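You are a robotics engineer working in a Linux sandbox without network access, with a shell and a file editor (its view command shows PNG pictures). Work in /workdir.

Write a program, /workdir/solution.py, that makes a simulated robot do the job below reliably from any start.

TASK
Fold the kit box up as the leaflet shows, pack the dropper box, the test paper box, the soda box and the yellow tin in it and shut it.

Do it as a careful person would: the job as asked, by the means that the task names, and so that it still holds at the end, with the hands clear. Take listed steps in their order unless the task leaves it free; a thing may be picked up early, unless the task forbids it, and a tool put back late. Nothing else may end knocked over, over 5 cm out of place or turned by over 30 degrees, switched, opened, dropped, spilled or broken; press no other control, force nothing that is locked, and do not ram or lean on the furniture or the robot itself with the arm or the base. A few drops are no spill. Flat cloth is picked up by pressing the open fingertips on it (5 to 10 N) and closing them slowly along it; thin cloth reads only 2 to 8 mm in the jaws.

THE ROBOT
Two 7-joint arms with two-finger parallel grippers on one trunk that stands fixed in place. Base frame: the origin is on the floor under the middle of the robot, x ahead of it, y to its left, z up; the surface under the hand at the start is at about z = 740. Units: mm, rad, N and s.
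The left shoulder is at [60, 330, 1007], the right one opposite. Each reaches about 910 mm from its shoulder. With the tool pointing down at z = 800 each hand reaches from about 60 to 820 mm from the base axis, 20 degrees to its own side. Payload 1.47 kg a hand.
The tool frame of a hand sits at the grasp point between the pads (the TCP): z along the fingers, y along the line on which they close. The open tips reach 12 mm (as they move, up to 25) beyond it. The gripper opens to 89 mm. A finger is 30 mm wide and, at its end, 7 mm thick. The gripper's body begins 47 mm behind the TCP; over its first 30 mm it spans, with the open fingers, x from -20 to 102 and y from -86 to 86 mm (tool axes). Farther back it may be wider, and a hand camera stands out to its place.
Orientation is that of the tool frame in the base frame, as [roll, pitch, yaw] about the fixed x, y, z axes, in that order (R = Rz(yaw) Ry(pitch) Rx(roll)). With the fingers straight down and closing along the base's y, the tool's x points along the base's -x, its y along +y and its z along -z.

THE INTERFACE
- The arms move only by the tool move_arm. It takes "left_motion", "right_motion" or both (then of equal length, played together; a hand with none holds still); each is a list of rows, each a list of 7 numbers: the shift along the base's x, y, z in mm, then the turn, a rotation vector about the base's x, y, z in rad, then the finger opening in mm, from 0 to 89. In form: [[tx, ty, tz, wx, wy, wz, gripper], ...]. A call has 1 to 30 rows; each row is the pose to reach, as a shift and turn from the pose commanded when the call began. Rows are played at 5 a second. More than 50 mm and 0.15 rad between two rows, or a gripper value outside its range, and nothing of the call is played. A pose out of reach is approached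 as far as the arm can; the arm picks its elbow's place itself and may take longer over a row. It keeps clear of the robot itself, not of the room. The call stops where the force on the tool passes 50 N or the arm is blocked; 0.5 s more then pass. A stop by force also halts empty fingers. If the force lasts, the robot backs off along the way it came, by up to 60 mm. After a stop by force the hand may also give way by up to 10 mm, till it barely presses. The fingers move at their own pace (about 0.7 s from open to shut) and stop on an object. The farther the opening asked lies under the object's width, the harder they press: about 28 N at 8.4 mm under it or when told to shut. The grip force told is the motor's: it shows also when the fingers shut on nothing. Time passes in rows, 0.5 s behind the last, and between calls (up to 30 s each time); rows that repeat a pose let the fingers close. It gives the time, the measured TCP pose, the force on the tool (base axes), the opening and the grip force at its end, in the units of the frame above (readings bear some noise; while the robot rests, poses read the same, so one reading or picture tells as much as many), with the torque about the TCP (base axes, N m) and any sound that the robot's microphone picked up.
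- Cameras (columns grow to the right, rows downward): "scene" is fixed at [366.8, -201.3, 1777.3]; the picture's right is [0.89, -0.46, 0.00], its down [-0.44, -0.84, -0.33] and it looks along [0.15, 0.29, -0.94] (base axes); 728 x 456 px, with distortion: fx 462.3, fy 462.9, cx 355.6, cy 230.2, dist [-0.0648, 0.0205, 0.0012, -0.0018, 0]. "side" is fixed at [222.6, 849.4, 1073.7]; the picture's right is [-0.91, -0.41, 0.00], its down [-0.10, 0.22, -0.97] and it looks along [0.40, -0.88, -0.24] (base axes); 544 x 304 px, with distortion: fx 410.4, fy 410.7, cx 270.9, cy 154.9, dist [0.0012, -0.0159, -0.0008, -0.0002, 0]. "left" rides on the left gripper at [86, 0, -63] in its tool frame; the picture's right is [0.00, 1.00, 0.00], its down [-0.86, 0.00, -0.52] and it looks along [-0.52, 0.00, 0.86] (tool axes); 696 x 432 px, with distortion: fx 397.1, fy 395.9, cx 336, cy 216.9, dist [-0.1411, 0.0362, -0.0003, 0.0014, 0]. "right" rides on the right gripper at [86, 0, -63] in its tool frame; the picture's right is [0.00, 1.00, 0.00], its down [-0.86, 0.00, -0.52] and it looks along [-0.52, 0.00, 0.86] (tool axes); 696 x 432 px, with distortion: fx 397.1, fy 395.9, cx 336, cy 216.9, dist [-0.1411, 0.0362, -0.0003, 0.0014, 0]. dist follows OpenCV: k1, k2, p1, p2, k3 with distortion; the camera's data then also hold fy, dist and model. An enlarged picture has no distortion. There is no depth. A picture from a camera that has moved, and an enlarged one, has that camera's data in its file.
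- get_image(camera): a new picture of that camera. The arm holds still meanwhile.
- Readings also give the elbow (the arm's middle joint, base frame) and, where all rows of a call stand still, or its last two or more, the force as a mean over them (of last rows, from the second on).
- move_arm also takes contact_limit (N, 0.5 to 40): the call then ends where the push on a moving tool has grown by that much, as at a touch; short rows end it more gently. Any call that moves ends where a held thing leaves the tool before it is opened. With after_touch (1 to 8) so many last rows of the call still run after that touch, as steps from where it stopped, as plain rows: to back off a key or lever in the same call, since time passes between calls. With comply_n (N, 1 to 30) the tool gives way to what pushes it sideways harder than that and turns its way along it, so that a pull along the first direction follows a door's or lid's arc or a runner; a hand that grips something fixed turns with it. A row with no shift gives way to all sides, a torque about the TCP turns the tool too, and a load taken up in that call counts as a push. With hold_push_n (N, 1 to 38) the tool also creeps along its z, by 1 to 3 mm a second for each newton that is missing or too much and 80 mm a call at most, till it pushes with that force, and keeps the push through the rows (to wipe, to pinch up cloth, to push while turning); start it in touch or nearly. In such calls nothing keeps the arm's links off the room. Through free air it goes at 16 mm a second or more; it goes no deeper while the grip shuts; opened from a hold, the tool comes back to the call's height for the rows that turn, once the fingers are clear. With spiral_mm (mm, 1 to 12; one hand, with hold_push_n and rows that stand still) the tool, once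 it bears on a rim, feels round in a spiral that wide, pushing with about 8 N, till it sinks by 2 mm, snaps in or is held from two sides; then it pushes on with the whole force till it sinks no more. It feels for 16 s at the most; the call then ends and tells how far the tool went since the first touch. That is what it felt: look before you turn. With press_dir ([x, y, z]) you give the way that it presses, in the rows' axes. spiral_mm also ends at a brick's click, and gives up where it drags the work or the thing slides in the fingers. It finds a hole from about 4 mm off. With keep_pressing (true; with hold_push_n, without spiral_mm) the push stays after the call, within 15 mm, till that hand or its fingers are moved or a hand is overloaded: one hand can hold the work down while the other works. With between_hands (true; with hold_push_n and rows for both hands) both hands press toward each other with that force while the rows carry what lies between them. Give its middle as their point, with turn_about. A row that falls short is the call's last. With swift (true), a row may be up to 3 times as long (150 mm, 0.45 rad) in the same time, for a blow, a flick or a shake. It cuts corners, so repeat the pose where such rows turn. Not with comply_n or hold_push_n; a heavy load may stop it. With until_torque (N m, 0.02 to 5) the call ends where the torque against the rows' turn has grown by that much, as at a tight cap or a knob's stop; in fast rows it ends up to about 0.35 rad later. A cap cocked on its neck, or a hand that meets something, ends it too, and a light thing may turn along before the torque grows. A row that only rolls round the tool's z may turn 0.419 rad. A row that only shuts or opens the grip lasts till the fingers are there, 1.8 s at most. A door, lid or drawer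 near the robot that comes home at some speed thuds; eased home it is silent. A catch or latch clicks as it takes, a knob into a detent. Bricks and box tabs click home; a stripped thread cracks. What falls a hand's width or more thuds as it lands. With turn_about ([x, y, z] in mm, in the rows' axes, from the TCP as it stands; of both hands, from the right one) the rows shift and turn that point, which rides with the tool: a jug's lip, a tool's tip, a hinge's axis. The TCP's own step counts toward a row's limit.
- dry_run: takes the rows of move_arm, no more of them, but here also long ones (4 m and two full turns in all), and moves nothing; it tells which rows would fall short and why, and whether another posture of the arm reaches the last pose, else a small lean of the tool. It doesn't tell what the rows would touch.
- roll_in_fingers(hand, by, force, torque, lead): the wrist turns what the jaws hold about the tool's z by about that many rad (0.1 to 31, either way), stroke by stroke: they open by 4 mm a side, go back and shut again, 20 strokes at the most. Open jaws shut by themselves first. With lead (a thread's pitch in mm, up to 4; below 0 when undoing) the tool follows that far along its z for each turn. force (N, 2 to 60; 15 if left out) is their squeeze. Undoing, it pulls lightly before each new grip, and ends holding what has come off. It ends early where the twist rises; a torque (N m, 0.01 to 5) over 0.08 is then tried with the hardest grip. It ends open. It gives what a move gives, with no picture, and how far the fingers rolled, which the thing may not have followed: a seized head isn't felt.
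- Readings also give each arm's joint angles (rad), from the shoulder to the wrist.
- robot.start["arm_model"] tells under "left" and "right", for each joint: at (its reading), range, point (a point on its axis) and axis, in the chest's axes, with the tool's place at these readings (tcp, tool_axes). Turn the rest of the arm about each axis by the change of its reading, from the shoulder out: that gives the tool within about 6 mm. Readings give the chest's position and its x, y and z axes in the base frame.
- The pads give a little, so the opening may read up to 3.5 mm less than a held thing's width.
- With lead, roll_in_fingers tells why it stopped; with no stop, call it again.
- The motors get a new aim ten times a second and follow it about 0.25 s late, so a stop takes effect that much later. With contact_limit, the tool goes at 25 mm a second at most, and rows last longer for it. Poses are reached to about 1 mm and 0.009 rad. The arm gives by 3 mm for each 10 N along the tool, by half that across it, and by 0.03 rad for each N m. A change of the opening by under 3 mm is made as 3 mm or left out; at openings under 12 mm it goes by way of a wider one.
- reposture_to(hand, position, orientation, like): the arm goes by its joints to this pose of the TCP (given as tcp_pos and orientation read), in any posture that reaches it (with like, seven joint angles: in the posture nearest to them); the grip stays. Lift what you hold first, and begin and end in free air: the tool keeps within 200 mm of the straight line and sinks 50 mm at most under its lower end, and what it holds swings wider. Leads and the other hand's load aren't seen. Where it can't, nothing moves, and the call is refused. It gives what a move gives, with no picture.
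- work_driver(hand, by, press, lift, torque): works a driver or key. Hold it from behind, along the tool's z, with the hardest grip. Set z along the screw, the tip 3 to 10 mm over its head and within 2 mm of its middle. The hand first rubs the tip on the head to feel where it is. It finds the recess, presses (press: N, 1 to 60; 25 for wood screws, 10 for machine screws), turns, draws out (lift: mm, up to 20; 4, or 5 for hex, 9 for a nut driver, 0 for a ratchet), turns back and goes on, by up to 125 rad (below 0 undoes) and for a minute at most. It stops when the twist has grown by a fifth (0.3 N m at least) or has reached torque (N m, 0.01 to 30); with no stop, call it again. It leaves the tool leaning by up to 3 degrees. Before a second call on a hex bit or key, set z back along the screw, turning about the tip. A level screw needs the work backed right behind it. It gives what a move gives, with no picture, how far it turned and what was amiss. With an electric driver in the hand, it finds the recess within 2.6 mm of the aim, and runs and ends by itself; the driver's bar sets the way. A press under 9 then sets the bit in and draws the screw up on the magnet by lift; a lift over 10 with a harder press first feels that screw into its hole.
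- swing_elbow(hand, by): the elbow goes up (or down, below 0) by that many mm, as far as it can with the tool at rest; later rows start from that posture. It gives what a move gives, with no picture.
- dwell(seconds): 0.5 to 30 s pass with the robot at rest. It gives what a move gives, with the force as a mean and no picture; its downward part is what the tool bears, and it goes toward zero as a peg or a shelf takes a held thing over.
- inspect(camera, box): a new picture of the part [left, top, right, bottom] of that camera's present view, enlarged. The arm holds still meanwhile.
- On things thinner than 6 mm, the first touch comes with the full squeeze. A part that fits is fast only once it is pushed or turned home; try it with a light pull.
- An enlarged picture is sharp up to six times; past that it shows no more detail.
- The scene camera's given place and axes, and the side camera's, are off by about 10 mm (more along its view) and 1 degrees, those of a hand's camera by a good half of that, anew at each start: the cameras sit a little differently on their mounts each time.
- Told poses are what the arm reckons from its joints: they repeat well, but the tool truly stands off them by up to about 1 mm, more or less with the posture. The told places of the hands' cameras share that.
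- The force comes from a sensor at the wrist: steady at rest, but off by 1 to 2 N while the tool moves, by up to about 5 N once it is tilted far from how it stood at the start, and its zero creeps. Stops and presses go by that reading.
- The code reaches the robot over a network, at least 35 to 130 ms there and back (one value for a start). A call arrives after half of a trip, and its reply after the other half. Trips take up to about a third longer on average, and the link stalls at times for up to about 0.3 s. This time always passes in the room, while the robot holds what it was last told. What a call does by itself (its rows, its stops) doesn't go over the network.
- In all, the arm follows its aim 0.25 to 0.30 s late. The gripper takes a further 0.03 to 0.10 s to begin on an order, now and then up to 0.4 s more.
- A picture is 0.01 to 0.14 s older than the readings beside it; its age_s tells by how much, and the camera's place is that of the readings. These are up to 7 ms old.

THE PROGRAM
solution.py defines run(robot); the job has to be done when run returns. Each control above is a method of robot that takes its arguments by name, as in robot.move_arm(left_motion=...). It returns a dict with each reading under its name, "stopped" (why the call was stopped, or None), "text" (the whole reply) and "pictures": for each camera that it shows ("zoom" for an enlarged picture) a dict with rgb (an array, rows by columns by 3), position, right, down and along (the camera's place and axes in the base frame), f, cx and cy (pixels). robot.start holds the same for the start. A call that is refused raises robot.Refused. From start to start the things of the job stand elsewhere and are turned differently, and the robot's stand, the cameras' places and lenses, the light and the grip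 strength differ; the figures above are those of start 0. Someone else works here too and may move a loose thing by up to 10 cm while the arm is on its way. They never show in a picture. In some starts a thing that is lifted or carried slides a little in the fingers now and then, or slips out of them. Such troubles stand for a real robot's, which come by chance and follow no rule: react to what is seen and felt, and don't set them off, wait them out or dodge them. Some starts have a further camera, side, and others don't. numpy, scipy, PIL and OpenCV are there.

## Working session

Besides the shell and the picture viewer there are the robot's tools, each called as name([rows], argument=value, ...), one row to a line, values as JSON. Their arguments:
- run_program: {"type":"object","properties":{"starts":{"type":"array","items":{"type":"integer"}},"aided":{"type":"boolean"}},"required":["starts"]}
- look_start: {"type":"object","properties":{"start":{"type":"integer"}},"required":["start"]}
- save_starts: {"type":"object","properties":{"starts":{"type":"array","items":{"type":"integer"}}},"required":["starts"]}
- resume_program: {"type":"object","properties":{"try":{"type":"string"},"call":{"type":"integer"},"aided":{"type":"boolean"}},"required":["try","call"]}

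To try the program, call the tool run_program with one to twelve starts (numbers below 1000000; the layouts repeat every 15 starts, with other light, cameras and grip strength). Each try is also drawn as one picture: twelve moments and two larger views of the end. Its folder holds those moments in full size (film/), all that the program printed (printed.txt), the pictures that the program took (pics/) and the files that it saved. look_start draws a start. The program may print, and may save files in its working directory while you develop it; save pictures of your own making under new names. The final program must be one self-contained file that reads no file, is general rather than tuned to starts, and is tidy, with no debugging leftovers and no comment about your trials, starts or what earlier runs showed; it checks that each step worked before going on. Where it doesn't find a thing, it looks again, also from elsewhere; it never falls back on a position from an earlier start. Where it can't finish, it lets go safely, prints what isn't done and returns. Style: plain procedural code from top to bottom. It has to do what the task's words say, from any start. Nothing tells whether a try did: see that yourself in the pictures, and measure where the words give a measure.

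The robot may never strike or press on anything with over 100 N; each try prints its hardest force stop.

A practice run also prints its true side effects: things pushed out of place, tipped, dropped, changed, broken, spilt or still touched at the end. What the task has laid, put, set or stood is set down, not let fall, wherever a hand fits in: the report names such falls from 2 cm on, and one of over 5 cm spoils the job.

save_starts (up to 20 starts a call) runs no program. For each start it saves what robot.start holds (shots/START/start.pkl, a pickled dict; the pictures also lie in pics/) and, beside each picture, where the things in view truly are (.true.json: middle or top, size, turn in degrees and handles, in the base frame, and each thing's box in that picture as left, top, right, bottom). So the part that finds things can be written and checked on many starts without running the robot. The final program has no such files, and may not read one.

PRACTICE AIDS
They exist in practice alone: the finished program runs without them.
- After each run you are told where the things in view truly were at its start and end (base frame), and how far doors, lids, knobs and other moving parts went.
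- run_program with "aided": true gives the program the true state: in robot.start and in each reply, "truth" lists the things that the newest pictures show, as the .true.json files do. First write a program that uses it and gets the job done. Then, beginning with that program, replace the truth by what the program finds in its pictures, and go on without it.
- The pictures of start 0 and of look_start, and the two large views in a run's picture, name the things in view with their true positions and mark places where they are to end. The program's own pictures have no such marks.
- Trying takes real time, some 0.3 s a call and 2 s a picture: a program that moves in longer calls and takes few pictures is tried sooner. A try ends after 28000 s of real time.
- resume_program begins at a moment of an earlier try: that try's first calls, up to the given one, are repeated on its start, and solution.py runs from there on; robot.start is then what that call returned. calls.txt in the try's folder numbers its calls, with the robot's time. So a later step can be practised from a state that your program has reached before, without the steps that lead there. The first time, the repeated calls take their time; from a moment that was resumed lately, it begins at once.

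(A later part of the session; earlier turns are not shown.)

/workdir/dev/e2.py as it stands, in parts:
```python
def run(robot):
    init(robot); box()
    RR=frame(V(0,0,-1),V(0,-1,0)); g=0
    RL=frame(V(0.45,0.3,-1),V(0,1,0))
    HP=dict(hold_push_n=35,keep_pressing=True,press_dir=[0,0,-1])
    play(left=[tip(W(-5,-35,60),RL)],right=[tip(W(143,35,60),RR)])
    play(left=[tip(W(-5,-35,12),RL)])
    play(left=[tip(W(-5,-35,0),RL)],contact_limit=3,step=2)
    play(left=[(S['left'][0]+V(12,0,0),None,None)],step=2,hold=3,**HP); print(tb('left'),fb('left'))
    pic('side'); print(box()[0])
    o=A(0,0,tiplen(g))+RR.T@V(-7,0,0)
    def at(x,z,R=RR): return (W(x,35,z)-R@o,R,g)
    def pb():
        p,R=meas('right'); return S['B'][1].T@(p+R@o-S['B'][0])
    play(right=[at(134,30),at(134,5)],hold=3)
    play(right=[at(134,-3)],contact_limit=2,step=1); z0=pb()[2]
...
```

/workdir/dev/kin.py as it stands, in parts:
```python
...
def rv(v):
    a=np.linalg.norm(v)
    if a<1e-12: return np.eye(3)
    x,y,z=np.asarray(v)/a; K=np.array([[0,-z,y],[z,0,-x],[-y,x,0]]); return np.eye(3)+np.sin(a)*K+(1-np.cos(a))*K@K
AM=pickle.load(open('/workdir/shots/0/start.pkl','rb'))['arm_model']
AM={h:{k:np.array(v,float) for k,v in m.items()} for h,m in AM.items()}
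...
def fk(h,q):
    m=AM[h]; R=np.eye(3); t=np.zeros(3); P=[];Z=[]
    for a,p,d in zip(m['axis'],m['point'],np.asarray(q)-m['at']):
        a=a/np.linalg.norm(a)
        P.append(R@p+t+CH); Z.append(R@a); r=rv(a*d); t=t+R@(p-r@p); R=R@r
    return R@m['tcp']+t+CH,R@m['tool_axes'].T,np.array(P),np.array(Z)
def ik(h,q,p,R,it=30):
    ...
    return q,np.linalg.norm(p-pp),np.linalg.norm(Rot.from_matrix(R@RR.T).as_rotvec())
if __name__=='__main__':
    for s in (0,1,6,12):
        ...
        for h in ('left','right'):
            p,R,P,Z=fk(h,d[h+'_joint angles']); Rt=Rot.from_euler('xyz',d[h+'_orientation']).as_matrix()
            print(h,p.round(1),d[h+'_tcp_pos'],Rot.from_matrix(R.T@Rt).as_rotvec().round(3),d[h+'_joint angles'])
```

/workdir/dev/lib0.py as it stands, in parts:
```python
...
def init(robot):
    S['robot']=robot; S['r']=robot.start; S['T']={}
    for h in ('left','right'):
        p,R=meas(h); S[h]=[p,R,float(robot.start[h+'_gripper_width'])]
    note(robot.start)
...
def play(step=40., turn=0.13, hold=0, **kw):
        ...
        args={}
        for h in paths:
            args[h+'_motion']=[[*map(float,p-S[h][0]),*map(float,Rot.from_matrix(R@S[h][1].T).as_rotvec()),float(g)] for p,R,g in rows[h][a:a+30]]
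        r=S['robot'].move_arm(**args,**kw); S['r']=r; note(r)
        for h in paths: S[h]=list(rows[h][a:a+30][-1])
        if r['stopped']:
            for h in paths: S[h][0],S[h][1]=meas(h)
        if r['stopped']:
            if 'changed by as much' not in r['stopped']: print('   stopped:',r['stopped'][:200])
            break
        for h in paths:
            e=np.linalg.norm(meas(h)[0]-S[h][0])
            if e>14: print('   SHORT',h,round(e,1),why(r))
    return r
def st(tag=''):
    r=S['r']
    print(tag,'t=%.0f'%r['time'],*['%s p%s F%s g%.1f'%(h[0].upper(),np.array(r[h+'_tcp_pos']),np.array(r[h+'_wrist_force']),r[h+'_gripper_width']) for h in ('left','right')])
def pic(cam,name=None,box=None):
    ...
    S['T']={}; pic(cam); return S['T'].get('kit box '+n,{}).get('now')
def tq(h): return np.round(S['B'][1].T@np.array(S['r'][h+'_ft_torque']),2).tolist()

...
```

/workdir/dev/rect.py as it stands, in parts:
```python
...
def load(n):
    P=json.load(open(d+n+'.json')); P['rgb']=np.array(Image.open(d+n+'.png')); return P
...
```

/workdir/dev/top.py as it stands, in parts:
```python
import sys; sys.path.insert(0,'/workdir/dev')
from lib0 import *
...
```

```bash
cd /workdir; cat runs/015_start4/printed.txt | head -40; head -30 runs/015_start4/calls.txt | cut -c1-220
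```

```text
[ -6.1 -34.5   5.9] [-6.2 -1.8 34.8]
[606.  69. 740.]
[128.2  35.2  -0.2] [15.5  6.   9.1]
[128.2  35.2  -0.3] [13.2  4.7  7.6] [-6.9 -1.9 34.1]
12 [127.3  35.3   5.1] [13.5  2.2 -0.5] 6.4 [606.0, 69.0, 741.0]
24 [124.6  36.1  12.7] [14.7  3.4 -0.9] 16.0 [607.0, 69.0, 741.0]
36 [119.5  36.2  23.4] [15.1  5.4  3.2] 30.1 [607.0, 69.0, 741.0]
48 [111.7  36.2  33.6] [12.5  5.7  6.3] 45.7 [607.0, 69.0, 741.0]
rel 18.8
   SHORT left 28.7 
   SHORT left 30.5 
90 [84.9 32.9 35.1] [ 3.9 -0.1  2. ] 80.2 -> 40.1
115 [65.9 32.3 40.7] [ 1.  1. 12.] 100.6 -> 49.3
135 [58.4 33.6 28. ] [2.8 0.  3.4] 117.8 -> 60.9
held [ 1.7 -0.3  4.2]
150 [51.8 33.7 22.2] [ 1.7 -0.3  4.2] 130.9 -> 77.8
165 [49.5 34.  17.1] [ 5.3  2.1 10.3] 139.7 -> 80.5
178 [47.5 34.1 14.4] [ 8.2  5.5 18.1] 146.2 -> 84.6
84.6
84.6
1 4.0 s move_arm
2 5.1 s move_arm
3 6.8 s move_arm
4 9.2 s move_arm
5 9.3 s get_image
6 11.0 s move_arm
7 13.1 s move_arm
8 15.2 s move_arm
9 16.7 s move_arm
10 18.3 s move_arm
11 18.4 s get_image
12 20.1 s move_arm
13 20.3 s get_image
14 21.9 s move_arm
15 22.1 s get_image
16 23.8 s move_arm
17 23.9 s get_image
18 25.6 s move_arm
19 25.7 s get_image
20 26.6 s move_arm
21 26.7 s get_image
22 28.2 s move_arm
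23 29.9 s move_arm
24 31.8 s move_arm
25 31.9 s get_image
26 33.0 s move_arm
27 35.4 s move_arm
28 37.9 s move_arm
29 38.0 s get_image
30 40.1 s move_arm
```

View /workdir/runs/015_start4/film.png

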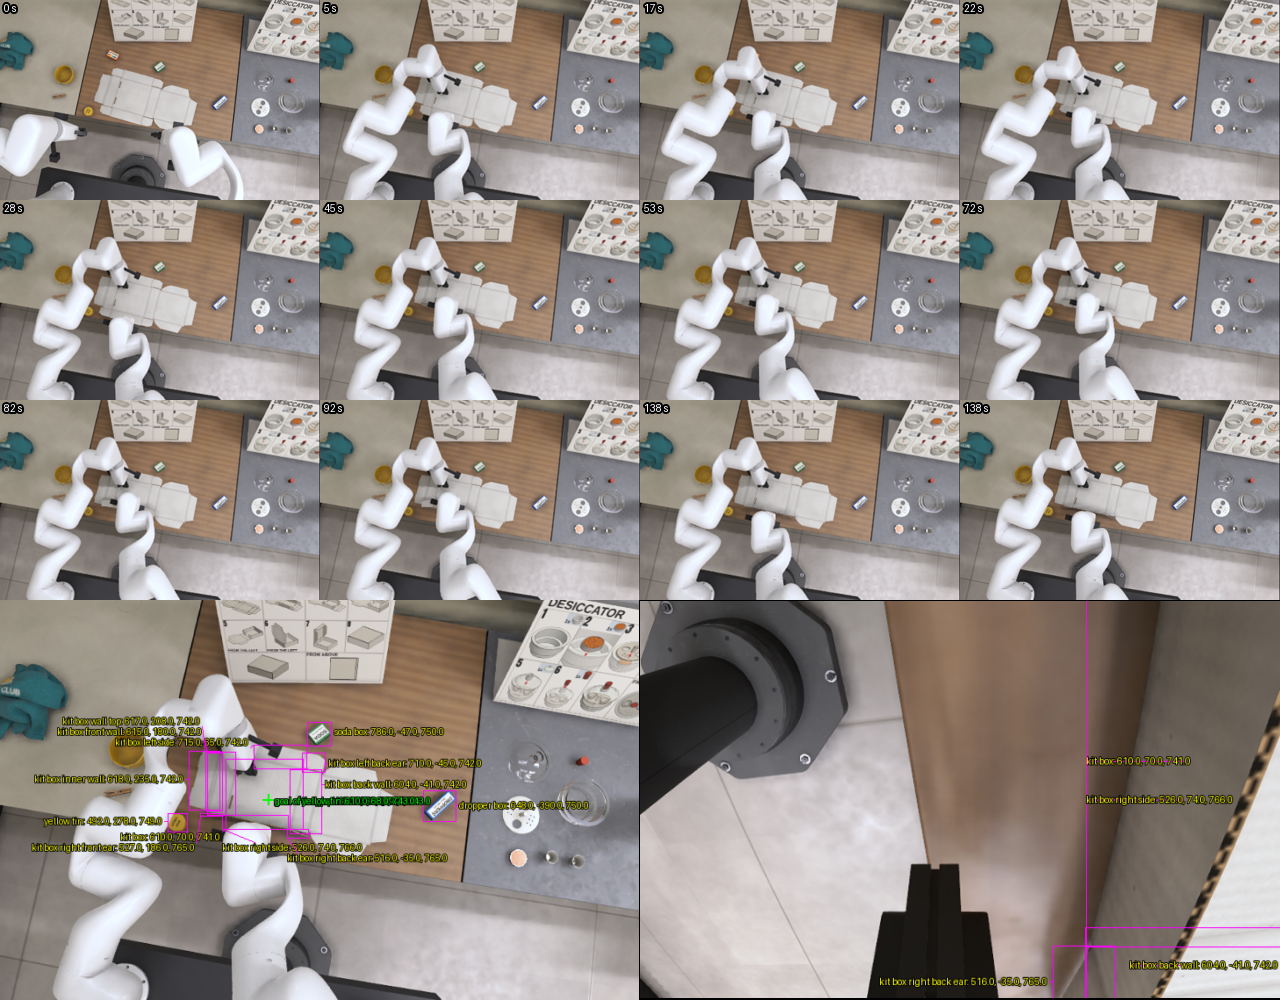

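```bash
cd /workdir; cat > dev/core.py <<'E'
import numpy as np
from scipy.spatial.transform import Rotation

S = {}


def A(*a):
    return np.array(a, float)


def unit(v):
    return np.asarray(v, float) / np.linalg.norm(v)


def cs(deg):
    return A(np.cos(np.radians(deg)), np.sin(np.radians(deg)))


def tip_length(g):
    return np.sqrt(55 ** 2 - (g / 2 - 9) ** 2) - 29.9


def lean_turn(lean):
    n = np.linalg.norm(lean)
    return Rotation.from_rotvec(A(-lean[1], lean[0], 0) * (np.arctan(n) / n if n > 1e-9 else 0)).as_matrix()


def axes(q):
    c, s = cs(q[3])
    return lean_turn(q[4:6]) @ np.array([[c, s, 0], [s, -c, 0], [0, 0, -1]])


def wrap(hand, heading):
    low = -140 if hand == 'right' else 140
    return (heading - low) % 360 + low


def measured(hand):
    r = S['reply']
    R = Rotation.from_euler('xyz', r[hand + '_orientation']).as_matrix()
    lean = R[:2, 2] / R[2, 2]
    x = lean_turn(lean).T @ R[:, 0]
    return A(*r[hand + '_tcp_pos'], wrap(hand, np.degrees(np.arctan2(x[1], x[0]))), *lean, S['aim'][hand][6])


def rebase(hand):
    S['aim'][hand] = measured(hand)


def tip_of(q):
    return q[:3] + axes(q)[:, 2] * tip_length(q[6])


def move(paths, step=45., turn=8., rest=0, **options):
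    now = {h: S['aim'][h].copy() for h in paths}
    rows = {h: [] for h in paths}
    for i in range(max(map(len, paths.values()))):
        goal = {h: path[min(i, len(path) - 1)].copy() for h, path in paths.items()}
        n = 1
        for h in paths:
            goal[h][3] = wrap(h, goal[h][3])
            d = goal[h] - now[h]
            n = max(n, np.linalg.norm(d[:3]) / step, np.hypot(d[3], np.degrees(np.linalg.norm(d[4:6]))) / turn)
        n = int(np.ceil(n - 1e-6))
        for h in paths:
            rows[h] += [now[h] + (goal[h] - now[h]) * k / n for k in range(1, n + 1)]
        now = goal
    for h in paths:
        rows[h] += [now[h]] * rest
    for a in range(0, len(rows[h]), 30):
        motion = {}
        for h in paths:
            q0 = S['aim'][h]
            motion[h + '_motion'] = [[*(q[:3] - q0[:3]).tolist(),
                                      *Rotation.from_matrix(axes(q) @ axes(q0).T).as_rotvec().tolist(),
                                      float(np.clip(q[6], 0, 89))] for q in rows[h][a:a + 30]]
            S['aim'][h] = rows[h][a:a + 30][-1].copy()
        S['reply'] = S['robot'].move_arm(**motion, **options)
        trace(paths, options)
        if S['reply']['stopped']:
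            for h in paths:
                rebase(h)
            break
    return S['reply']['stopped']


def place(u, v, z):
    return S['origin'] + S['frame'] @ A(u, v, z)


def way(u, v, z=0):
    return S['frame'] @ A(u, v, z)


def at(u, v, z, cam, lean=(0, 0), g=0):
    d = way(*cs(cam))
    q = A(*place(u, v, z), np.degrees(np.arctan2(d[1], d[0])), *way(*lean)[:2], g)
    q[:3] -= axes(q)[:, 2] * tip_length(g)
    return q


def shifted(hand, d, g=None):
    q = S['aim'][hand].copy()
    q[:3] += d
    if g is not None:
        q[6] = g
    return q


def tip(hand):
    q = measured(hand)
    q[6] = S['reply'][hand + '_gripper_width']
    return S['frame'].T @ (tip_of(q) - S['origin'])


def force(hand):
    return S['frame'].T @ A(*S['reply'][hand + '_wrist_force'])


def begin(robot):
    S.update(robot=robot, reply=robot.start)
    S['aim'] = {h: A(0, 0, 0, 0, 0, 0, robot.start[h + '_gripper_width']) for h in ('left', 'right')}
    rebase('left')
    rebase('right')


def set_box(x, y, yaw):
    v = A(*cs(yaw + 90), 0)
    if 'mirror' not in S:
        S['mirror'] = 1 if v[1] > 0 else -1
        S['F'], S['L'] = ('right', 'left')[::S['mirror']]
    S['origin'] = A(x, y, S.get('table', 740.))
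    S['frame'] = np.column_stack([S['mirror'] * A(*cs(yaw), 0), v, A(0, 0, 1)])
    S['yaw'] = yaw
E
cat > dev/dbg.py <<'E'

# ---------------- development aids ----------------
import json
from PIL import Image
np.set_printoptions(precision=1, suppress=True, linewidth=200)
S['n']=0; S['T']={}
def note(r):
    for t in (r.get('truth') or []): S['T'][t['name']]=t
def trace(paths,options):
    S['n']+=1; r=S['reply']
    if r['stopped'] and 'changed by as much' not in r['stopped']: print('   #%d stopped:'%S['n'],r['stopped'][:150])
    for line in r.get('text','').split('\n'):
        if 'sound' in line.lower() or 'microphone' in line.lower(): print('   #%d'%S['n'],line[:150])
    if not r['stopped'] and 'hold_push_n' not in options:
        for h in paths:
            e=np.linalg.norm(measured(h)[:3]-S['aim'][h][:3])
            if e>12 and not S.get('loose'): print('   #%d SHORT'%S['n'],h,round(e,1))
def pic(cam,name=None,box=None):
    S['n']+=1
    r=S['robot'].inspect(camera=cam,box=[int(b) for b in box]) if box is not None else S['robot'].get_image(camera=cam)
    note(r)
    P=r['pictures']['zoom' if box is not None else cam]
    if name and P is not None:
        Image.fromarray(np.asarray(P['rgb'])).save(name+'.png')
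        json.dump({k:(np.asarray(v).tolist()) for k,v in P.items() if k!='rgb'},open(name+'.json','w'))
    return P
def dproj(P,X):
    X=np.asarray(X,float)-np.asarray(P['position'])
    z=X@np.asarray(P['along']); x=X@np.asarray(P['right'])/z; y=X@np.asarray(P['down'])/z
    return np.stack([P['f']*x+P['cx'],P.get('fy',P['f'])*y+P['cy']],-1)
def zoom(cam,X,size,name):
    if S.get('mock'): return
    P=S.get('cam_'+cam)
    if P is None or cam in('left','right'): P=S['cam_'+cam]=pic(cam)
    H,W=P['rgb'].shape[:2]
    u,v=dproj(P,X); w=size/2*P['f']/((np.asarray(X)-P['position'])@P['along'])
    hh=min(w,H/2); ww=hh*W/H
    u=np.clip(u,ww,W-ww); v=np.clip(v,hh,H-hh)
    return pic(cam,name,[u-ww,v-hh,u+ww,v+hh])
def dwell(t):
    S['n']+=1; S['reply']=S['robot'].dwell(seconds=t)
SHORT={'right side':'sR','left side':'sL','right front ear':'fR','left front ear':'fL','right back ear':'bR','left back ear':'bL','front wall':'FW','wall top':'WT','inner wall':'IW','back wall':'BW','lid':'LID','lid flap':'FL','right lid wing':'wR','left lid wing':'wL'}
def truth(cams=('scene','side')):
    S['T']={}
    for c in cams: pic(c)
def angles(): return {s:round(S['T']['kit box '+n]['now']) for n,s in SHORT.items() if 'kit box '+n in S['T']}
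def true_box(fresh=True):
    if S.get('mock'): return
    if fresh: truth()
    a=angles(); T=S['T']
    loc={'right side':(81.5,0),'left side':(-81.5,0),'front wall':(0,-86.6),'back wall':(0,86.5)}
    if abs(a.get('BW',9))<3:
        loc['lid']=(0,134.8)
        if abs(a.get('LID',9))<3: loc.update({'lid flap':(0,297.4),'left lid wing':(-77,216.2),'right lid wing':(77,216.2)})
    if abs(a.get('FW',9))<3: loc['wall top']=(0,-134.8)
    P=[(0,0)]; Q=[T['kit box']['centre'][:2]]
    for n,p in loc.items():
        if 'kit box '+n in T: P.append(p); Q.append(T['kit box '+n]['pivot'][:2])
    P=np.array(P)@[1,1j]; Q=np.array(Q)@[1,1j]
    z=np.sum((Q-Q.mean())*np.conj(P-P.mean()))+4000*np.exp(1j*np.radians(T['kit box']['yaw'])); z/=abs(z); o=Q.mean()-z*P.mean()
    set_box(o.real,o.imag,np.degrees(np.angle(z)))
def show(tag,cams=('scene','side')):
    if S.get('mock'): print(tag); return
    truth(cams); b=S['T'].get('kit box',{})
    print('#%d t=%.0f'%(S['n'],S['reply']['time']),tag,b.get('centre'),b.get('yaw'),b.get('tilt'),' '.join('%s%d'%kv for kv in angles().items() if kv[1]))
def log(tag,*hs):
    if not S.get('mock'): print('  ',tag,*['%s%s F%s'%(h[0],tip(h),force(h)) for h in hs])
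E
cat > dev/mock.py <<'E'
"""offline reach / clearance check: python dev/mock.py [xc] [mirror]; runs solution.run with an ideal robot"""
import sys,pickle,numpy as np
sys.path.insert(0,'/workdir/dev'); sys.path.insert(0,'/workdir')
from kin import fk,ik,rv,AM
from scipy.spatial.transform import Rotation as Rot
def spheres(g):
    w=g/2; t=np.sqrt(55**2-(g/2-9)**2)-29.9; L=[]
    for s in (1,-1):
        L+=[(x,s*(w+3.5),t-z,4.5) for x in(-10,0,10) for z in (4,14,24,34)]+[(0,s*(w+7),t-z,6) for z in (16,28,40)]
        L+=[(0,s*(22+w*0.6),-28,15),(0,s*(35+w*0.4),-45,15),(0,s*25,-72,28),(0,s*15,-105,36)]
    L+=[(0,0,-135,40),(0,0,-170,43),(0,0,-210,46),(0,0,-245,46),(90,0,-83,22),(65,0,-103,13),(-42,0,-102,25)]
    return np.array(L,float)
def cloud(h,q,p,R,g):
    s=spheres(g); C=np.c_[p+s[:,:3]@R.T,s[:,3]]
    _,_,P,Z=fk(h,q); top=p-R[:,2]*245
    ex=[np.r_[a+(b-a)*k,r] for a,b,r in((top,P[5],48),(P[5],P[3],48),(P[3],P[1],55)) for k in np.linspace(0,1,7)]
    return np.vstack([C,ex])
class Refused(Exception): pass
class Mock:
    Refused=Refused
    def __init__(s,shot=5):
        d=pickle.load(open(f'/workdir/shots/{shot}/start.pkl','rb'))
        s.q={h:np.array(d[h+'_joint angles']) for h in('left','right')}
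        s.p={h:np.array(d[h+'_tcp_pos']) for h in s.q}; s.R={h:Rot.from_euler('xyz',d[h+'_orientation']).as_matrix() for h in s.q}
        s.g={h:89. for h in s.q}; s.t=0; s.n=0; s.start=s.reply(); s.q0={h:s.q[h].copy() for h in s.q}
    def reply(s,stopped=None):
        r=dict(stopped=stopped,text='',time=s.t,pictures={k:None for k in('left','right','scene','side','zoom')})
        for h in s.q:
            r[h+'_tcp_pos']=s.p[h].tolist(); r[h+'_orientation']=Rot.from_matrix(s.R[h]).as_euler('xyz').tolist()
            r[h+'_wrist_force']=[0,0,0]; r[h+'_ft_torque']=[0,0,0]; r[h+'_gripper_width']=s.g[h]
        return r
    def get_image(s,**k): return s.reply()
    def inspect(s,**k): return s.reply()
    def dwell(s,seconds): s.t+=seconds; return s.reply()
    def move_arm(s,left_motion=None,right_motion=None,**kw):
        s.n+=1; M={h:m for h,m in(('left',left_motion),('right',right_motion)) if m}
        p0={h:s.p[h].copy() for h in M}; R0={h:s.R[h].copy() for h in M}; worst=(1e9,); err=(0,); low=(1e9,); lim=(9,)
        for i in range(len(next(iter(M.values())))):
            for h,m in M.items():
                p=p0[h]+m[i][:3]; R=rv(m[i][3:6])@R0[h]
                assert np.linalg.norm(p-s.p[h])<=50.01 and Rot.from_matrix(R@s.R[h].T).magnitude()<=0.15,('row too long',s.n,i,np.linalg.norm(p-s.p[h]),Rot.from_matrix(R@s.R[h].T).magnitude())
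                s.p[h],s.R[h],s.g[h]=p,R,m[i][6]
                q=s.q[h].copy(); q[2]*=0.9
                s.q[h],ep,er=ik(h,q,p,R); err=max(err,(ep+er*100,h,i))
                mg=np.minimum(s.q[h]-AM[h]['range'][:,0],AM[h]['range'][:,1]-s.q[h]); lim=min(lim,(mg.min(),h,int(mg.argmin())+1))
            a,b=[cloud(h,s.q[h],s.p[h],s.R[h],s.g[h]) for h in('left','right')]
            D=np.linalg.norm(a[:,None,:3]-b[None,:,:3],axis=2)-a[:,None,3]-b[None,:,3]
            k=np.unravel_index(D.argmin(),D.shape); worst=min(worst,(D.min(),int(k[0]),int(k[1]),i))
            for h,c in(('left',a),('right',b)):
                idx=[j for j in range(len(c)) if c[j,3]>10]; z=c[idx,2]-c[idx,3]-740; low=min(low,(z.min(),h,idx[int(z.argmin())]))
            s.t+=0.2
        s.t+=0.6
        msg=[]
        if worst[0]<CLR: msg.append('CLEAR %.0f (l%d r%d row%d)'%worst)
        if err[0]>2: msg.append('REACH %.0f %s row%d'%err)
        if lim[0]<0.15: msg.append('LIMIT %.2f %s j%d'%lim)
        if low[0]<25: msg.append('LOW %.0f %s %d'%low)
        if msg: print('    call',s.n,*msg)
        return s.reply('changed by as much' if 'contact_limit' in kw else None)
CLR=20
if __name__=='__main__':
    import solution as s
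    xc=float(sys.argv[1]) if len(sys.argv)>1 else 610; m=int(sys.argv[2]) if len(sys.argv)>2 else 1
    s.S['mock']=1; s.set_box(xc,-73*m,0 if m>0 else 180); R=Mock(); s.run(R); print('time',R.t,'calls',R.n)
E
echo ok
```

```text
ok
```

```bash
cd /workdir; cat > dev/fold.py <<'E'


DOWN = [0, 0, -1]
HIGH = 95


def feel_down(hand, depth, limit=2.5):
    return move({hand: [shifted(hand, A(0, 0, -depth))]}, step=1.5, contact_limit=limit)


def lift_off(hand, height=HIGH):
    """Ends a press and rises straight up."""
    move({hand: [shifted(hand, A(0, 0, 40))]}, step=15, rest=2)
    rebase(hand)
    move({hand: [shifted(hand, A(0, 0, max(height - tip(hand)[2], 0)))]})


def hold_down(hand, u, v, cam, lean, push=35):
    move({hand: [at(u, v, HIGH, cam, lean), at(u, v, 16, cam, lean)]}, rest=1)
    feel_down(hand, 18)
    move({hand: [S['aim'][hand]]}, rest=4, hold_push_n=push, keep_pressing=True, press_dir=DOWN)
    S['push'] = push
    log('hold', hand)


def brace(hand, d, amount=5):
    """Shifts the holding hand until it pulls the card along d with so many newtons."""
    error = force(hand)[:2] + amount * A(*d)
    move({hand: [shifted(hand, way(*np.clip(error / 1.3, -14, 14)))]}, step=2.5, rest=3,
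         hold_push_n=S['push'], keep_pressing=True, press_dir=DOWN)
    log('brace', hand)


def beside(hinge, d, s, z, cam, g=0):
    """The shut fingers with their lower inner edge s out from a hinge."""
    return at(*(A(*hinge) + A(*d) * (s + 7)), z, cam, g=g)


def on_panel(hinge, d, r, angle, cam):
    c, s = cs(angle)
    return beside(hinge, d, r * c + 1.5 * s, 1.5 + r * s - 1.5 * c, cam)


def lift_edge(hand, hinge, d, width, cam, push=14, angles=(12, 24, 36, 48)):
    move({hand: [beside(hinge, d, width + 6, HIGH, cam), beside(hinge, d, width + 6, 6, cam)]}, rest=2)
    feel_down(hand, 10, 2)
    z0 = tip(hand)[2]
    log('table', hand)
    move({hand: [beside(hinge, d, width + 6, z0 - 0.7, cam), beside(hinge, d, width - 8, z0 - 0.7, cam)]}, step=3, rest=1)
    for a in (0,) + angles:
        c, s = cs(a)
        c8, s8 = cs(max(a - 8, 0))
        move({hand: [beside(hinge, d, width * c - 8, z0 + width * s - 0.7 * (a == 0), cam)]}, step=3, rest=3 if a == 0 else 1,
             hold_push_n=push, keep_pressing=True, press_dir=(-way(*A(*d) * c8, s8)).tolist())
        log('lift %d' % a, hand)
    move({hand: [shifted(hand, way(*A(*d) * 9))]}, step=4, rest=1)
    rebase(hand)
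    log('eased', hand)


def fold_over(hand, hinge, d, width, cam, angle, seconds):
    radius = lambda a: np.interp(a, (90, 115), (width - 8, width - 15))
    arc = [on_panel(hinge, d, radius(a), a, cam) for a in np.linspace(60, angle, 8)]
    move({hand: arc}, step=6, rest=1)
    log('over', hand)
    rebase(hand)
    move({hand: arc[-1:]}, step=3, rest=2)
    log('over', hand)
    show('held')
    for k in range(int(seconds / 5)):
        dwell(5)
        log('creep', hand)
    back = [on_panel(hinge, d, width - 10, a, cam) for a in (100, 80)]
    move({hand: back + [beside(hinge, d, 28, 60, cam), beside(hinge, d, 28, HIGH, cam)]}, step=12, rest=1)
    rebase(hand)


def drag(hand, x, y, yaw, v=40):
    cam = -90 if hand == S['F'] else 90
    move({hand: [at(0, v, 150, cam, g=80), at(0, v, 14, cam, g=80)]}, rest=1)
    feel_down(hand, 16)
    move({hand: [S['aim'][hand]]}, rest=3, hold_push_n=8, keep_pressing=True, press_dir=DOWN)
    log('press', hand)
    z = tip(hand)[2]
    q0 = at(0, v, z, cam, g=80)
    set_box(x, y, yaw)
    d = at(0, v, z, cam, g=80) - q0
    d[3] = (d[3] + 180) % 360 - 180
    move({hand: [S['aim'][hand] + d]}, step=8, turn=3, rest=2, hold_push_n=8, keep_pressing=True, press_dir=DOWN)
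    log('dragged', hand)
    lift_off(hand)
E
cat > dev/x1.py <<'E'


def run(robot):
    begin(robot); true_box()
    F,L=S['F'],S['L']; m=S['mirror']
    move({F:[at(0,-150,200,-90,g=80)],L:[at(0,300,200,90)]})
    drag(F,592,-73*m,0 if m>0 else 180)
    move({F:[at(0,-200,150,-90)]})
    show('dragged'); true_box(False)
    hold_down(L,0,45,90,(0,0.5))
    for side,sec in ((1,5),(-1,40)):
        brace(L,(side,0))
        true_box()
        lift_edge(F,(81.5*side,-50),(side,0),46.5,-90)
        show('lifted')
        fold_over(F,(81.5*side,-50),(side,0),46.5,-90,126,sec)
        show('rest'); log('holder',L)
E
cat dev/core.py dev/dbg.py dev/fold.py dev/x1.py > solution.py; python3 dev/mock.py 612 1;  python3 dev/mock.py 492 -1
```

```text
dragged
lifted
held
rest
lifted
held
rest
time 123.00000000000036 calls 38
dragged
lifted
held
rest
lifted
held
rest
time 125.20000000000037 calls 38
```

run_program(starts=[5], aided=true)

```text
start 5: the program ran to its end; ended at 141 s after 69 calls; force stops 0; side effects: kit box is still touched; picture: runs/016_start5/film.png
truly, at the start (base frame, mm): kit box middle [631.0, 114.0, 741.0], turned -177.0 degrees; dropper box middle [666.0, -342.0, 750.0], turned -174.0 degrees; kit box inside top [631.0, 112.0, 743.0], turned -177.0 degrees; test paper box middle [488.0, 331.0, 749.0], turned -132.0 degrees; soda box middle [462.0, -425.0, 750.0], turned -86.0 degrees; yellow tin middle [768.0, 315.0, 749.0], turned -132.0 degrees; kit box right front ear middle [520.0, 221.0, 741.0], turned to -0.0 degrees (shut 90.0, open 0.0); kit box right side middle [525.0, 109.0, 741.0], turned to 0.0 degrees (shut 90.0, open 0.0); kit box right lid wing middle [545.0, -110.0, 741.0], turned to 0.0 degrees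 (shut 90.0, open 0.0); kit box front wall middle [625.0, 224.0, 741.0], turned to -0.0 degrees (shut 90.0, open 0.0); kit box right back ear middle [530.0, -1.0, 741.0], turned to 0.0 degrees (shut 90.0, open 0.0); kit box wall top middle [624.0, 252.0, 741.0], turned to -0.0 degrees (shut 90.0, open 0.0); kit box inner wall middle [623.0, 279.0, 741.0], turned to 0.0 degrees (shut 90.0, open 0.0); kit box lid flap middle [646.0, -203.0, 741.0], turned to 0.0 degrees (shut 90.0, open 0.0); kit box lid middle [641.0, -102.0, 741.0], turned to 0.0 degrees (shut 90.0, open 0.0); kit box back wall middle [636.0, 3.0, 741.0], turned to -0.0 degrees (shut 90.0, open 0.0)
truly, at the end (base frame, mm): kit box middle [631.0, 105.0, 741.0], turned -179.0 degrees; dropper box middle [666.0, -342.0, 750.0], turned -174.0 degrees; kit box inside top [631.0, 103.0, 743.0], turned -179.0 degrees; test paper box middle [488.0, 331.0, 749.0], turned -132.0 degrees; soda box middle [462.0, -425.0, 750.0], turned -86.0 degrees; yellow tin middle [768.0, 315.0, 749.0], turned -132.0 degrees; kit box back wall middle [632.0, -6.0, 742.0], turned to 0.3 degrees (shut 90.0, open 0.0); kit box right back ear middle [527.0, -7.0, 742.0], turned to 0.4 degrees (shut 90.0, open 0.0); kit box right side middle [525.0, 103.0, 742.0], turned to 0.7 degrees (shut 90.0, open 0.0); kit box left back ear middle [738.0, -4.0, 742.0], turned to 0.2 degrees (shut 90.0, open 0.0); kit box left side middle [737.0, 106.0, 742.0], turned to 0.2 degrees (shut 90.0, open 0.0); kit box right front ear middle [524.0, 216.0, 742.0], turned to -0.0 degrees (shut 90.0, open 0.0); kit box lid middle [633.0, -112.0, 742.0], turned to -0.3 degrees (shut 90.0, open 0.0); kit box front wall middle [630.0, 215.0, 742.0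], turned to 0.2 degrees (shut 90.0, open 0.0); kit box wall top middle [629.0, 243.0, 742.0], turned to -0.0 degrees (shut 90.0, open 0.0); kit box right lid wing middle [538.0, -116.0, 742.0], turned to 0.0 degrees (shut 90.0, open 0.0)
truly, parts that move: kit box right front ear turns from 90 (shut) to 0 (open) degrees: -0 at the start, -0 to -0 on the way, -0 at the end; kit box right side turns from 90 (shut) to 0 (open) degrees: 0 at the start, 0 to 6.2 on the way, 0.7 at the end; kit box right lid wing turns from 90 (shut) to 0 (open) degrees: 0 at the start, 0 to 0 on the way, 0 at the end; kit box front wall turns from 90 (shut) to 0 (open) degrees: -0 at the start, -0 to 0.2 on the way, 0.2 at the end; kit box right back ear turns from 90 (shut) to 0 (open) degrees: 0 at the start, 0 to 0.4 on the way, 0.4 at the end; kit box wall top turns from 90 (shut) to 0 (open) degrees: -0 at the start, -0 to -0 on the way, -0 at the end; kit box inner wall turns from 90 (shut) to 0 (open) degrees: 0 at the start, 0 to 0 on the way, -0 at the end; kit box lid flap turns from 90 (shut) to 0 (open) degrees: 0 at the start, 0 to 0 on the way, -0 at the end
   press l[ 1.4 40.2  3. ] F[-1.6 -1.6  8.9]
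   #8 stopped: stopped in row 4 (left hand): the held thing left the tool; the commanded pose is now the measured one
   dragged l[37.2  5.   3.4] F[ 0.1 -0.3  1.4]
#13 t=22 dragged [625.0, 105.0, 741.0] -178.0 0 
   hold r[ 3.9 43.5  9.6] F[-10.7   4.1  32.5]
   brace r[ 4.  43.5  9.7] F[-3.5 -0.5 35. ]
   #20 SHORT left 92.3
   #21 SHORT left 93.0
   table l[130.4 -56.3  88.1] F[-0.   0.3  0. ]
   #22 SHORT left 29.8
   #23 SHORT left 30.2
   lift 0 l[ 96.8 -56.7 114. ] F[0.1 0.  0.1]
   lift 12 l[ 66.6 -57.  122. ] F[-0.   0.2  0. ]
   lift 24 l[ 34.3 -57.2 123.4] F[-0.1 -0.   0.1]
   lift 36 l[  1.  -56.9 117.1] F[0.2 0.1 0.1]
   lift 48 l[-29.1 -57.  105.2] F[-0.   0.1 -0.3]
   #29 SHORT left 144.0
   eased l[-21.9 -57.6 103.5] F[ 0.1  0.3 -0.1]
#31 t=49 lifted [629.0, 106.0, 741.0] -178.0 0 
   over l[ 71.  -49.4  28. ] F[ 0.2 -0.1  0. ]
   over l[ 71.2 -50.5  27.3] F[-0.1 -0.1  0. ]
#36 t=59 held [629.0, 106.0, 741.0] -178.0 0 
   creep l[ 71.2 -50.4  27.4] F[0.2 0.  0. ]
#40 t=68 rest [629.0, 106.0, 741.0] -178.0 0 
   holder r[ 0.  45.3  9.7] F[-2.8 -0.5 34.7]
   brace r[-0.  45.3  9.7] F[ 5.8 -2.3 35. ]
   table l[-141.   -50.     0.3] F[-0.   0.3  0.1]
   lift 0 l[-133.9  -50.    -0.1] F[-15.1  -1.4   9.3]
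   lift 12 l[-132.4  -50.7    4.8] F[-11.1  -0.5  -1. ]
   lift 24 l[-106.8  -49.7   14.6] F[0.1 0.2 0. ]
   lift 36 l[-81.3 -49.7  13. ] F[-0.   0.1  0.2]
   lift 48 l[-57.7 -49.8   7.3] F[ 0.1 -0.1  0.1]
   #52 SHORT left 61.6
   eased l[-66.2 -49.8   5.9] F[-0.1 -0.   0. ]
#54 t=86 lifted [632.0, 105.0, 741.0] -179.0 0 sR1
   over l[-71.4 -49.9  27.9] F[0.  0.  0.1]
   over l[-71.2 -50.1  27.3] F[-0.1 -0.   0.2]
#58 t=92 held [632.0, 105.0, 741.0] -179.0 0 sR1
   creep l[-71.2 -50.2  27.3] F[0. 0. 0.]
   creep l[-71.2 -50.2  27.3] F[-0.1 -0.1  0.1]
   creep l[-71.2 -50.2  27.3] F[ 0.1 -0.2  0.1]
   creep l[-71.2 -50.2  27.3] F[0.1 0.1 0.2]
   creep l[-71.2 -50.2  27.3] F[0.1 0.1 0.1]
   creep l[-71.2 -50.2  27.3] F[0.2 0.1 0.1]
   creep l[-71.2 -50.2  27.3] F[-0.   0.1  0.2]
   creep l[-71.2 -50.2  27.3] F[0.  0.  0.2]
#69 t=140 rest [631.0, 105.0, 741.0] -179.0 0 sR1
   holder r[-0.6 47.1  9.5] F[ 5.1  0.  36. ]
```

```bash
cd /workdir
python3 - <<'E'
s=open('dev/fold.py').read()
s=s[:s.index('def beside')]
s+='''def finger(hinge, d, s, z, cam, g, tilt=0):
    """The open hand with the pad edge of its outer finger s out from a hinge."""
    c, n = cs(tilt)
    return at(*(A(*hinge) + A(*d) * (s - g / 2 * c)), z + g / 2 * n, cam, A(*d) * n / c, g)


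def reach_of(hand, hinge, d, g, tilt):
    c, n = cs(tilt)
    t = tip(hand)
    return A((t[:2] - hinge) @ A(*d) + g / 2 * c, t[2] - g / 2 * n)


def lift_edge(hand, hinge, d, width, cam, g=89, tilt=4, push=14, angles=(12, 24, 36, 48)):
    pose = lambda s, z: finger(hinge, d, s, z, cam, g, tilt)
    where = lambda tag: print('   ', tag, reach_of(hand, hinge, d, g, tilt), force(hand), measured(hand)[4:6] * 57, S['reply'][hand + '_gripper_width']) if not S.get('mock') else 0
    move({hand: [pose(width + 6, HIGH), pose(width + 6, 7)]}, rest=2)
    feel_down(hand, 10, 2)
    z0 = reach_of(hand, hinge, d, g, tilt)[1]
    where('table')
    move({hand: [pose(width + 6, z0 - 0.7), pose(width - 6, z0 - 0.7)]}, step=3, rest=1)
    for a in (0,) + angles:
        c, s = cs(a)
        c8, s8 = cs(max(a - 8, 0))
        move({hand: [pose(width * c - 6, z0 + width * s - 0.7 * (a == 0))]}, step=3, rest=3 if a == 0 else 1,
             hold_push_n=push, keep_pressing=True, press_dir=(-way(*A(*d) * c8, s8)).tolist())
        where('lift %d' % a)
        if a and abs(force(hand)[:2] @ d) < 2 and not S.get('mock'):
            print('SLIPPED'); lift_off(hand); return False
    move({hand: [shifted(hand, way(*A(*d) * push * 0.6))]}, step=4, rest=1)
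    rebase(hand)
    where('eased')
    return True


def fold_over(hand, hinge, d, width, cam, angle, seconds, g=89, tilt=4):
    def pose(a, r=None):
        c, s = cs(a)
        r = r or np.interp(a, (60, 90, 115), (width - 3, width - 8, width - 15))
        return finger(hinge, d, r * c + 1.5 * s, 1.5 + r * s - 1.5 * c, cam, g, tilt)
    move({hand: [pose(a) for a in np.linspace(60, angle, 8)]}, step=6, rest=1)
    rebase(hand)
    move({hand: [pose(angle)]}, step=3, rest=2)
    log('over', hand)
    show('held')
    for k in range(int(seconds / 10)):
        dwell(10)
        log('creep', hand)
    move({hand: [pose(100), pose(80), finger(hinge, d, 28, 60, cam, g), finger(hinge, d, 28, HIGH, cam, g)]}, step=12, rest=1)
    rebase(hand)


def fold_ear(hand, side, end, angle, seconds):
    cam, lean = 90 * end, (0, 0.2 * end)

    def pose(e, z=13, out=0):
        c, s = cs(e)
        u = 81.5 - 32 * s + 1.5 * c + np.clip(30 * c, -7, 7) + out
        v = 83 + 32 * c + 1.5 * s + 15
        return at(side * u, end * v, z, cam, lean)
    move({hand: [pose(0, HIGH, 36), pose(0, 30, 36), pose(0, 13, 22)]})
    move({hand: [pose(e) for e in np.linspace(0, angle, 12)]}, step=8, rest=2)
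    log('ear', hand)
    show('held')
    if seconds: dwell(seconds)
    move({hand: [pose(e) for e in np.linspace(angle, 60, 5)] + [pose(60, HIGH)]}, step=20)


def drag(x, y, yaw):
    spots = {S['F']: (0, -40, -90, (0, -0.2)), S['L']: (0, 220, 90, (0, 0.2))}
    poses = lambda z: {h: at(u, v, z, cam, lean) for h, (u, v, cam, lean) in spots.items()}
    move({h: [poses(150)[h], poses(14)[h]] for h in spots}, rest=1)
    press = dict(hold_push_n=7, keep_pressing=True, press_dir=DOWN)
    for h in spots:
        feel_down(h, 16)
    move({h: [S['aim'][h]] for h in spots}, rest=3, **press)
    log('press', *spots)
    first = poses(0)
    set_box(x, y, yaw)
    paths = {}
    for h, q in poses(0).items():
        d = q - first[h]
        d[3] = (d[3] + 180) % 360 - 180
        paths[h] = [S['aim'][h] + d]
    move(paths, step=8, turn=3, rest=2, **press)
    log('dragged', *spots)
    move({h: [shifted(h, A(0, 0, 60))] for h in spots}, step=15, rest=2)
    for h in spots:
        rebase(h)


def roll_front(hand):
    hinge, d, cam = (0, -86.6), (0, -1), 0
    if not lift_edge(hand, hinge, d, 100, cam, push=8, angles=(8, 16, 28, 42, 56)):
        return
    move({hand: [finger(hinge, d, 75, 70, cam, 89), finger(hinge, d, 100, 45, cam, 89), finger(hinge, d, 125, 45, cam, 89)]}, step=15)
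    show('strip')

    def pose(a, r, z=1.5):
        c, s = cs(a)
        return at(0, -86.6 - (r * c + 1.5 * s + 7), z + r * s - 1.5 * c, cam)
    move({hand: [at(0, -235, 50, cam), at(0, -215, 12, cam)]})
    move({hand: [pose(a, 83) for a in np.linspace(15, 90, 7)]}, step=10, rest=1)
    log('up', hand); show('up')
    for a0, a1 in ((90, 130), (130, 160), (160, 180)):
        move({hand: [pose(a, 35, 49.7) for a in np.linspace(a0, a1, 4)[1:]]}, step=6, rest=1)
        log('roll', hand); show('roll')
    move({hand: [at(0, -78.6, 51, cam, g=40)]}, step=4, rest=3)
    log('open', hand); show('open')
    move({hand: [at(0, -77, 44, cam, g=37), at(0, -75, 36, cam, g=32)]}, step=3, rest=1)
    log('down', hand); show('down')
    move({hand: [at(0, -75, 16, cam, g=32)]}, step=3, rest=1)
    log('down', hand); show('down')
    move({hand: [at(0, -79, 15, cam, g=21), at(0, -83, 15, cam, g=13), at(0, -83, 15, cam, g=0)]}, step=1.5, rest=3)
    log('pinch %.1f' % S['reply'][hand + '_gripper_width'], hand); show('pinch')
    move({hand: [at(0, -83, 15, cam, g=30), at(0, -83, HIGH, cam, g=30)]}, rest=1)
    show('locked?')
'''
open('dev/fold.py','w').write(s)
E
cat > dev/x1.py <<'E'


def run(robot):
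    begin(robot); true_box()
    F,L=S['F'],S['L']; m=S['mirror']
    move({F:[at(0,-150,200,-90)],L:[at(0,300,200,90)]})
    drag(S.get('xc',592),-73*m,0 if m>0 else 180)
    move({F:[at(0,-200,150,-90)],L:[at(0,220,150,90)]})
    show('dragged'); true_box(False)
    hold_down(L,0,50,90,(0,0.5))
    for side,sec,g,tilt,push in ((1,0,89,4,14),(-1,40,60,5,9)):
        brace(L,(side,0))
        true_box()
        if not lift_edge(F,(81.5*side,-50),(side,0),46.5,-90,g,tilt,push):
            if not lift_edge(F,(81.5*side,-50),(side,0),46.5,-90,g,tilt,18): return
        show('lifted')
        fold_over(F,(81.5*side,-50),(side,0),46.5,-90,126,sec,g,tilt)
        show('rest'); log('holder',L)
    true_box(False)
    for side,sec in ((-1,0),(1,10)):
        fold_ear(F,side,-1,150,sec); show('ear')
    move({F:[at(0,-150,150,-90)]})
    brace(L,(0,-1),2); true_box()
    roll_front(F)
    lift_off(L)
    move({F:[at(0,-250,200,0)],L:[at(0,300,200,90)]})
    zoom('scene',place(0,0,20),300,'a'); zoom('side',place(0,0,20),220,'b')
E
sed -i "s/s.S\['mock'\]=1;/s.S['mock']=1; s.S['xc']=xc;/" dev/mock.py
cat dev/core.py dev/dbg.py dev/fold.py dev/x1.py > solution.py; python3 dev/mock.py 612 1 | tr '\n' ';';  python3 dev/mock.py 492 -1| tr '\n' ';'
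```

```text
dragged;    call 15 LOW 22 right 34;    call 16 LOW 21 right 34;    call 17 LOW 21 right 34;    call 18 LOW 24 right 34;lifted;held;rest;lifted;held;rest;held;ear;held;ear;    call 48 LOW 22 right 15;    call 49 LOW 21 right 15;    call 50 LOW 21 right 15;    call 51 LOW 24 right 15;strip;up;roll;roll;roll;open;down;down;pinch;locked?;time 196.79999999999797 calls 70;dragged;    call 15 LOW 22 left 15;    call 16 LOW 21 left 15;    call 17 LOW 21 left 15;    call 18 LOW 24 left 15;lifted;held;rest;lifted;held;rest;held;ear;held;ear;    call 48 LOW 22 left 34;    call 49 LOW 21 left 34;    call 50 LOW 21 left 34;    call 51 LOW 24 left 34;strip;up;roll;roll;roll;open;down;down;pinch;locked?;time 196.79999999999797 calls 70;
```

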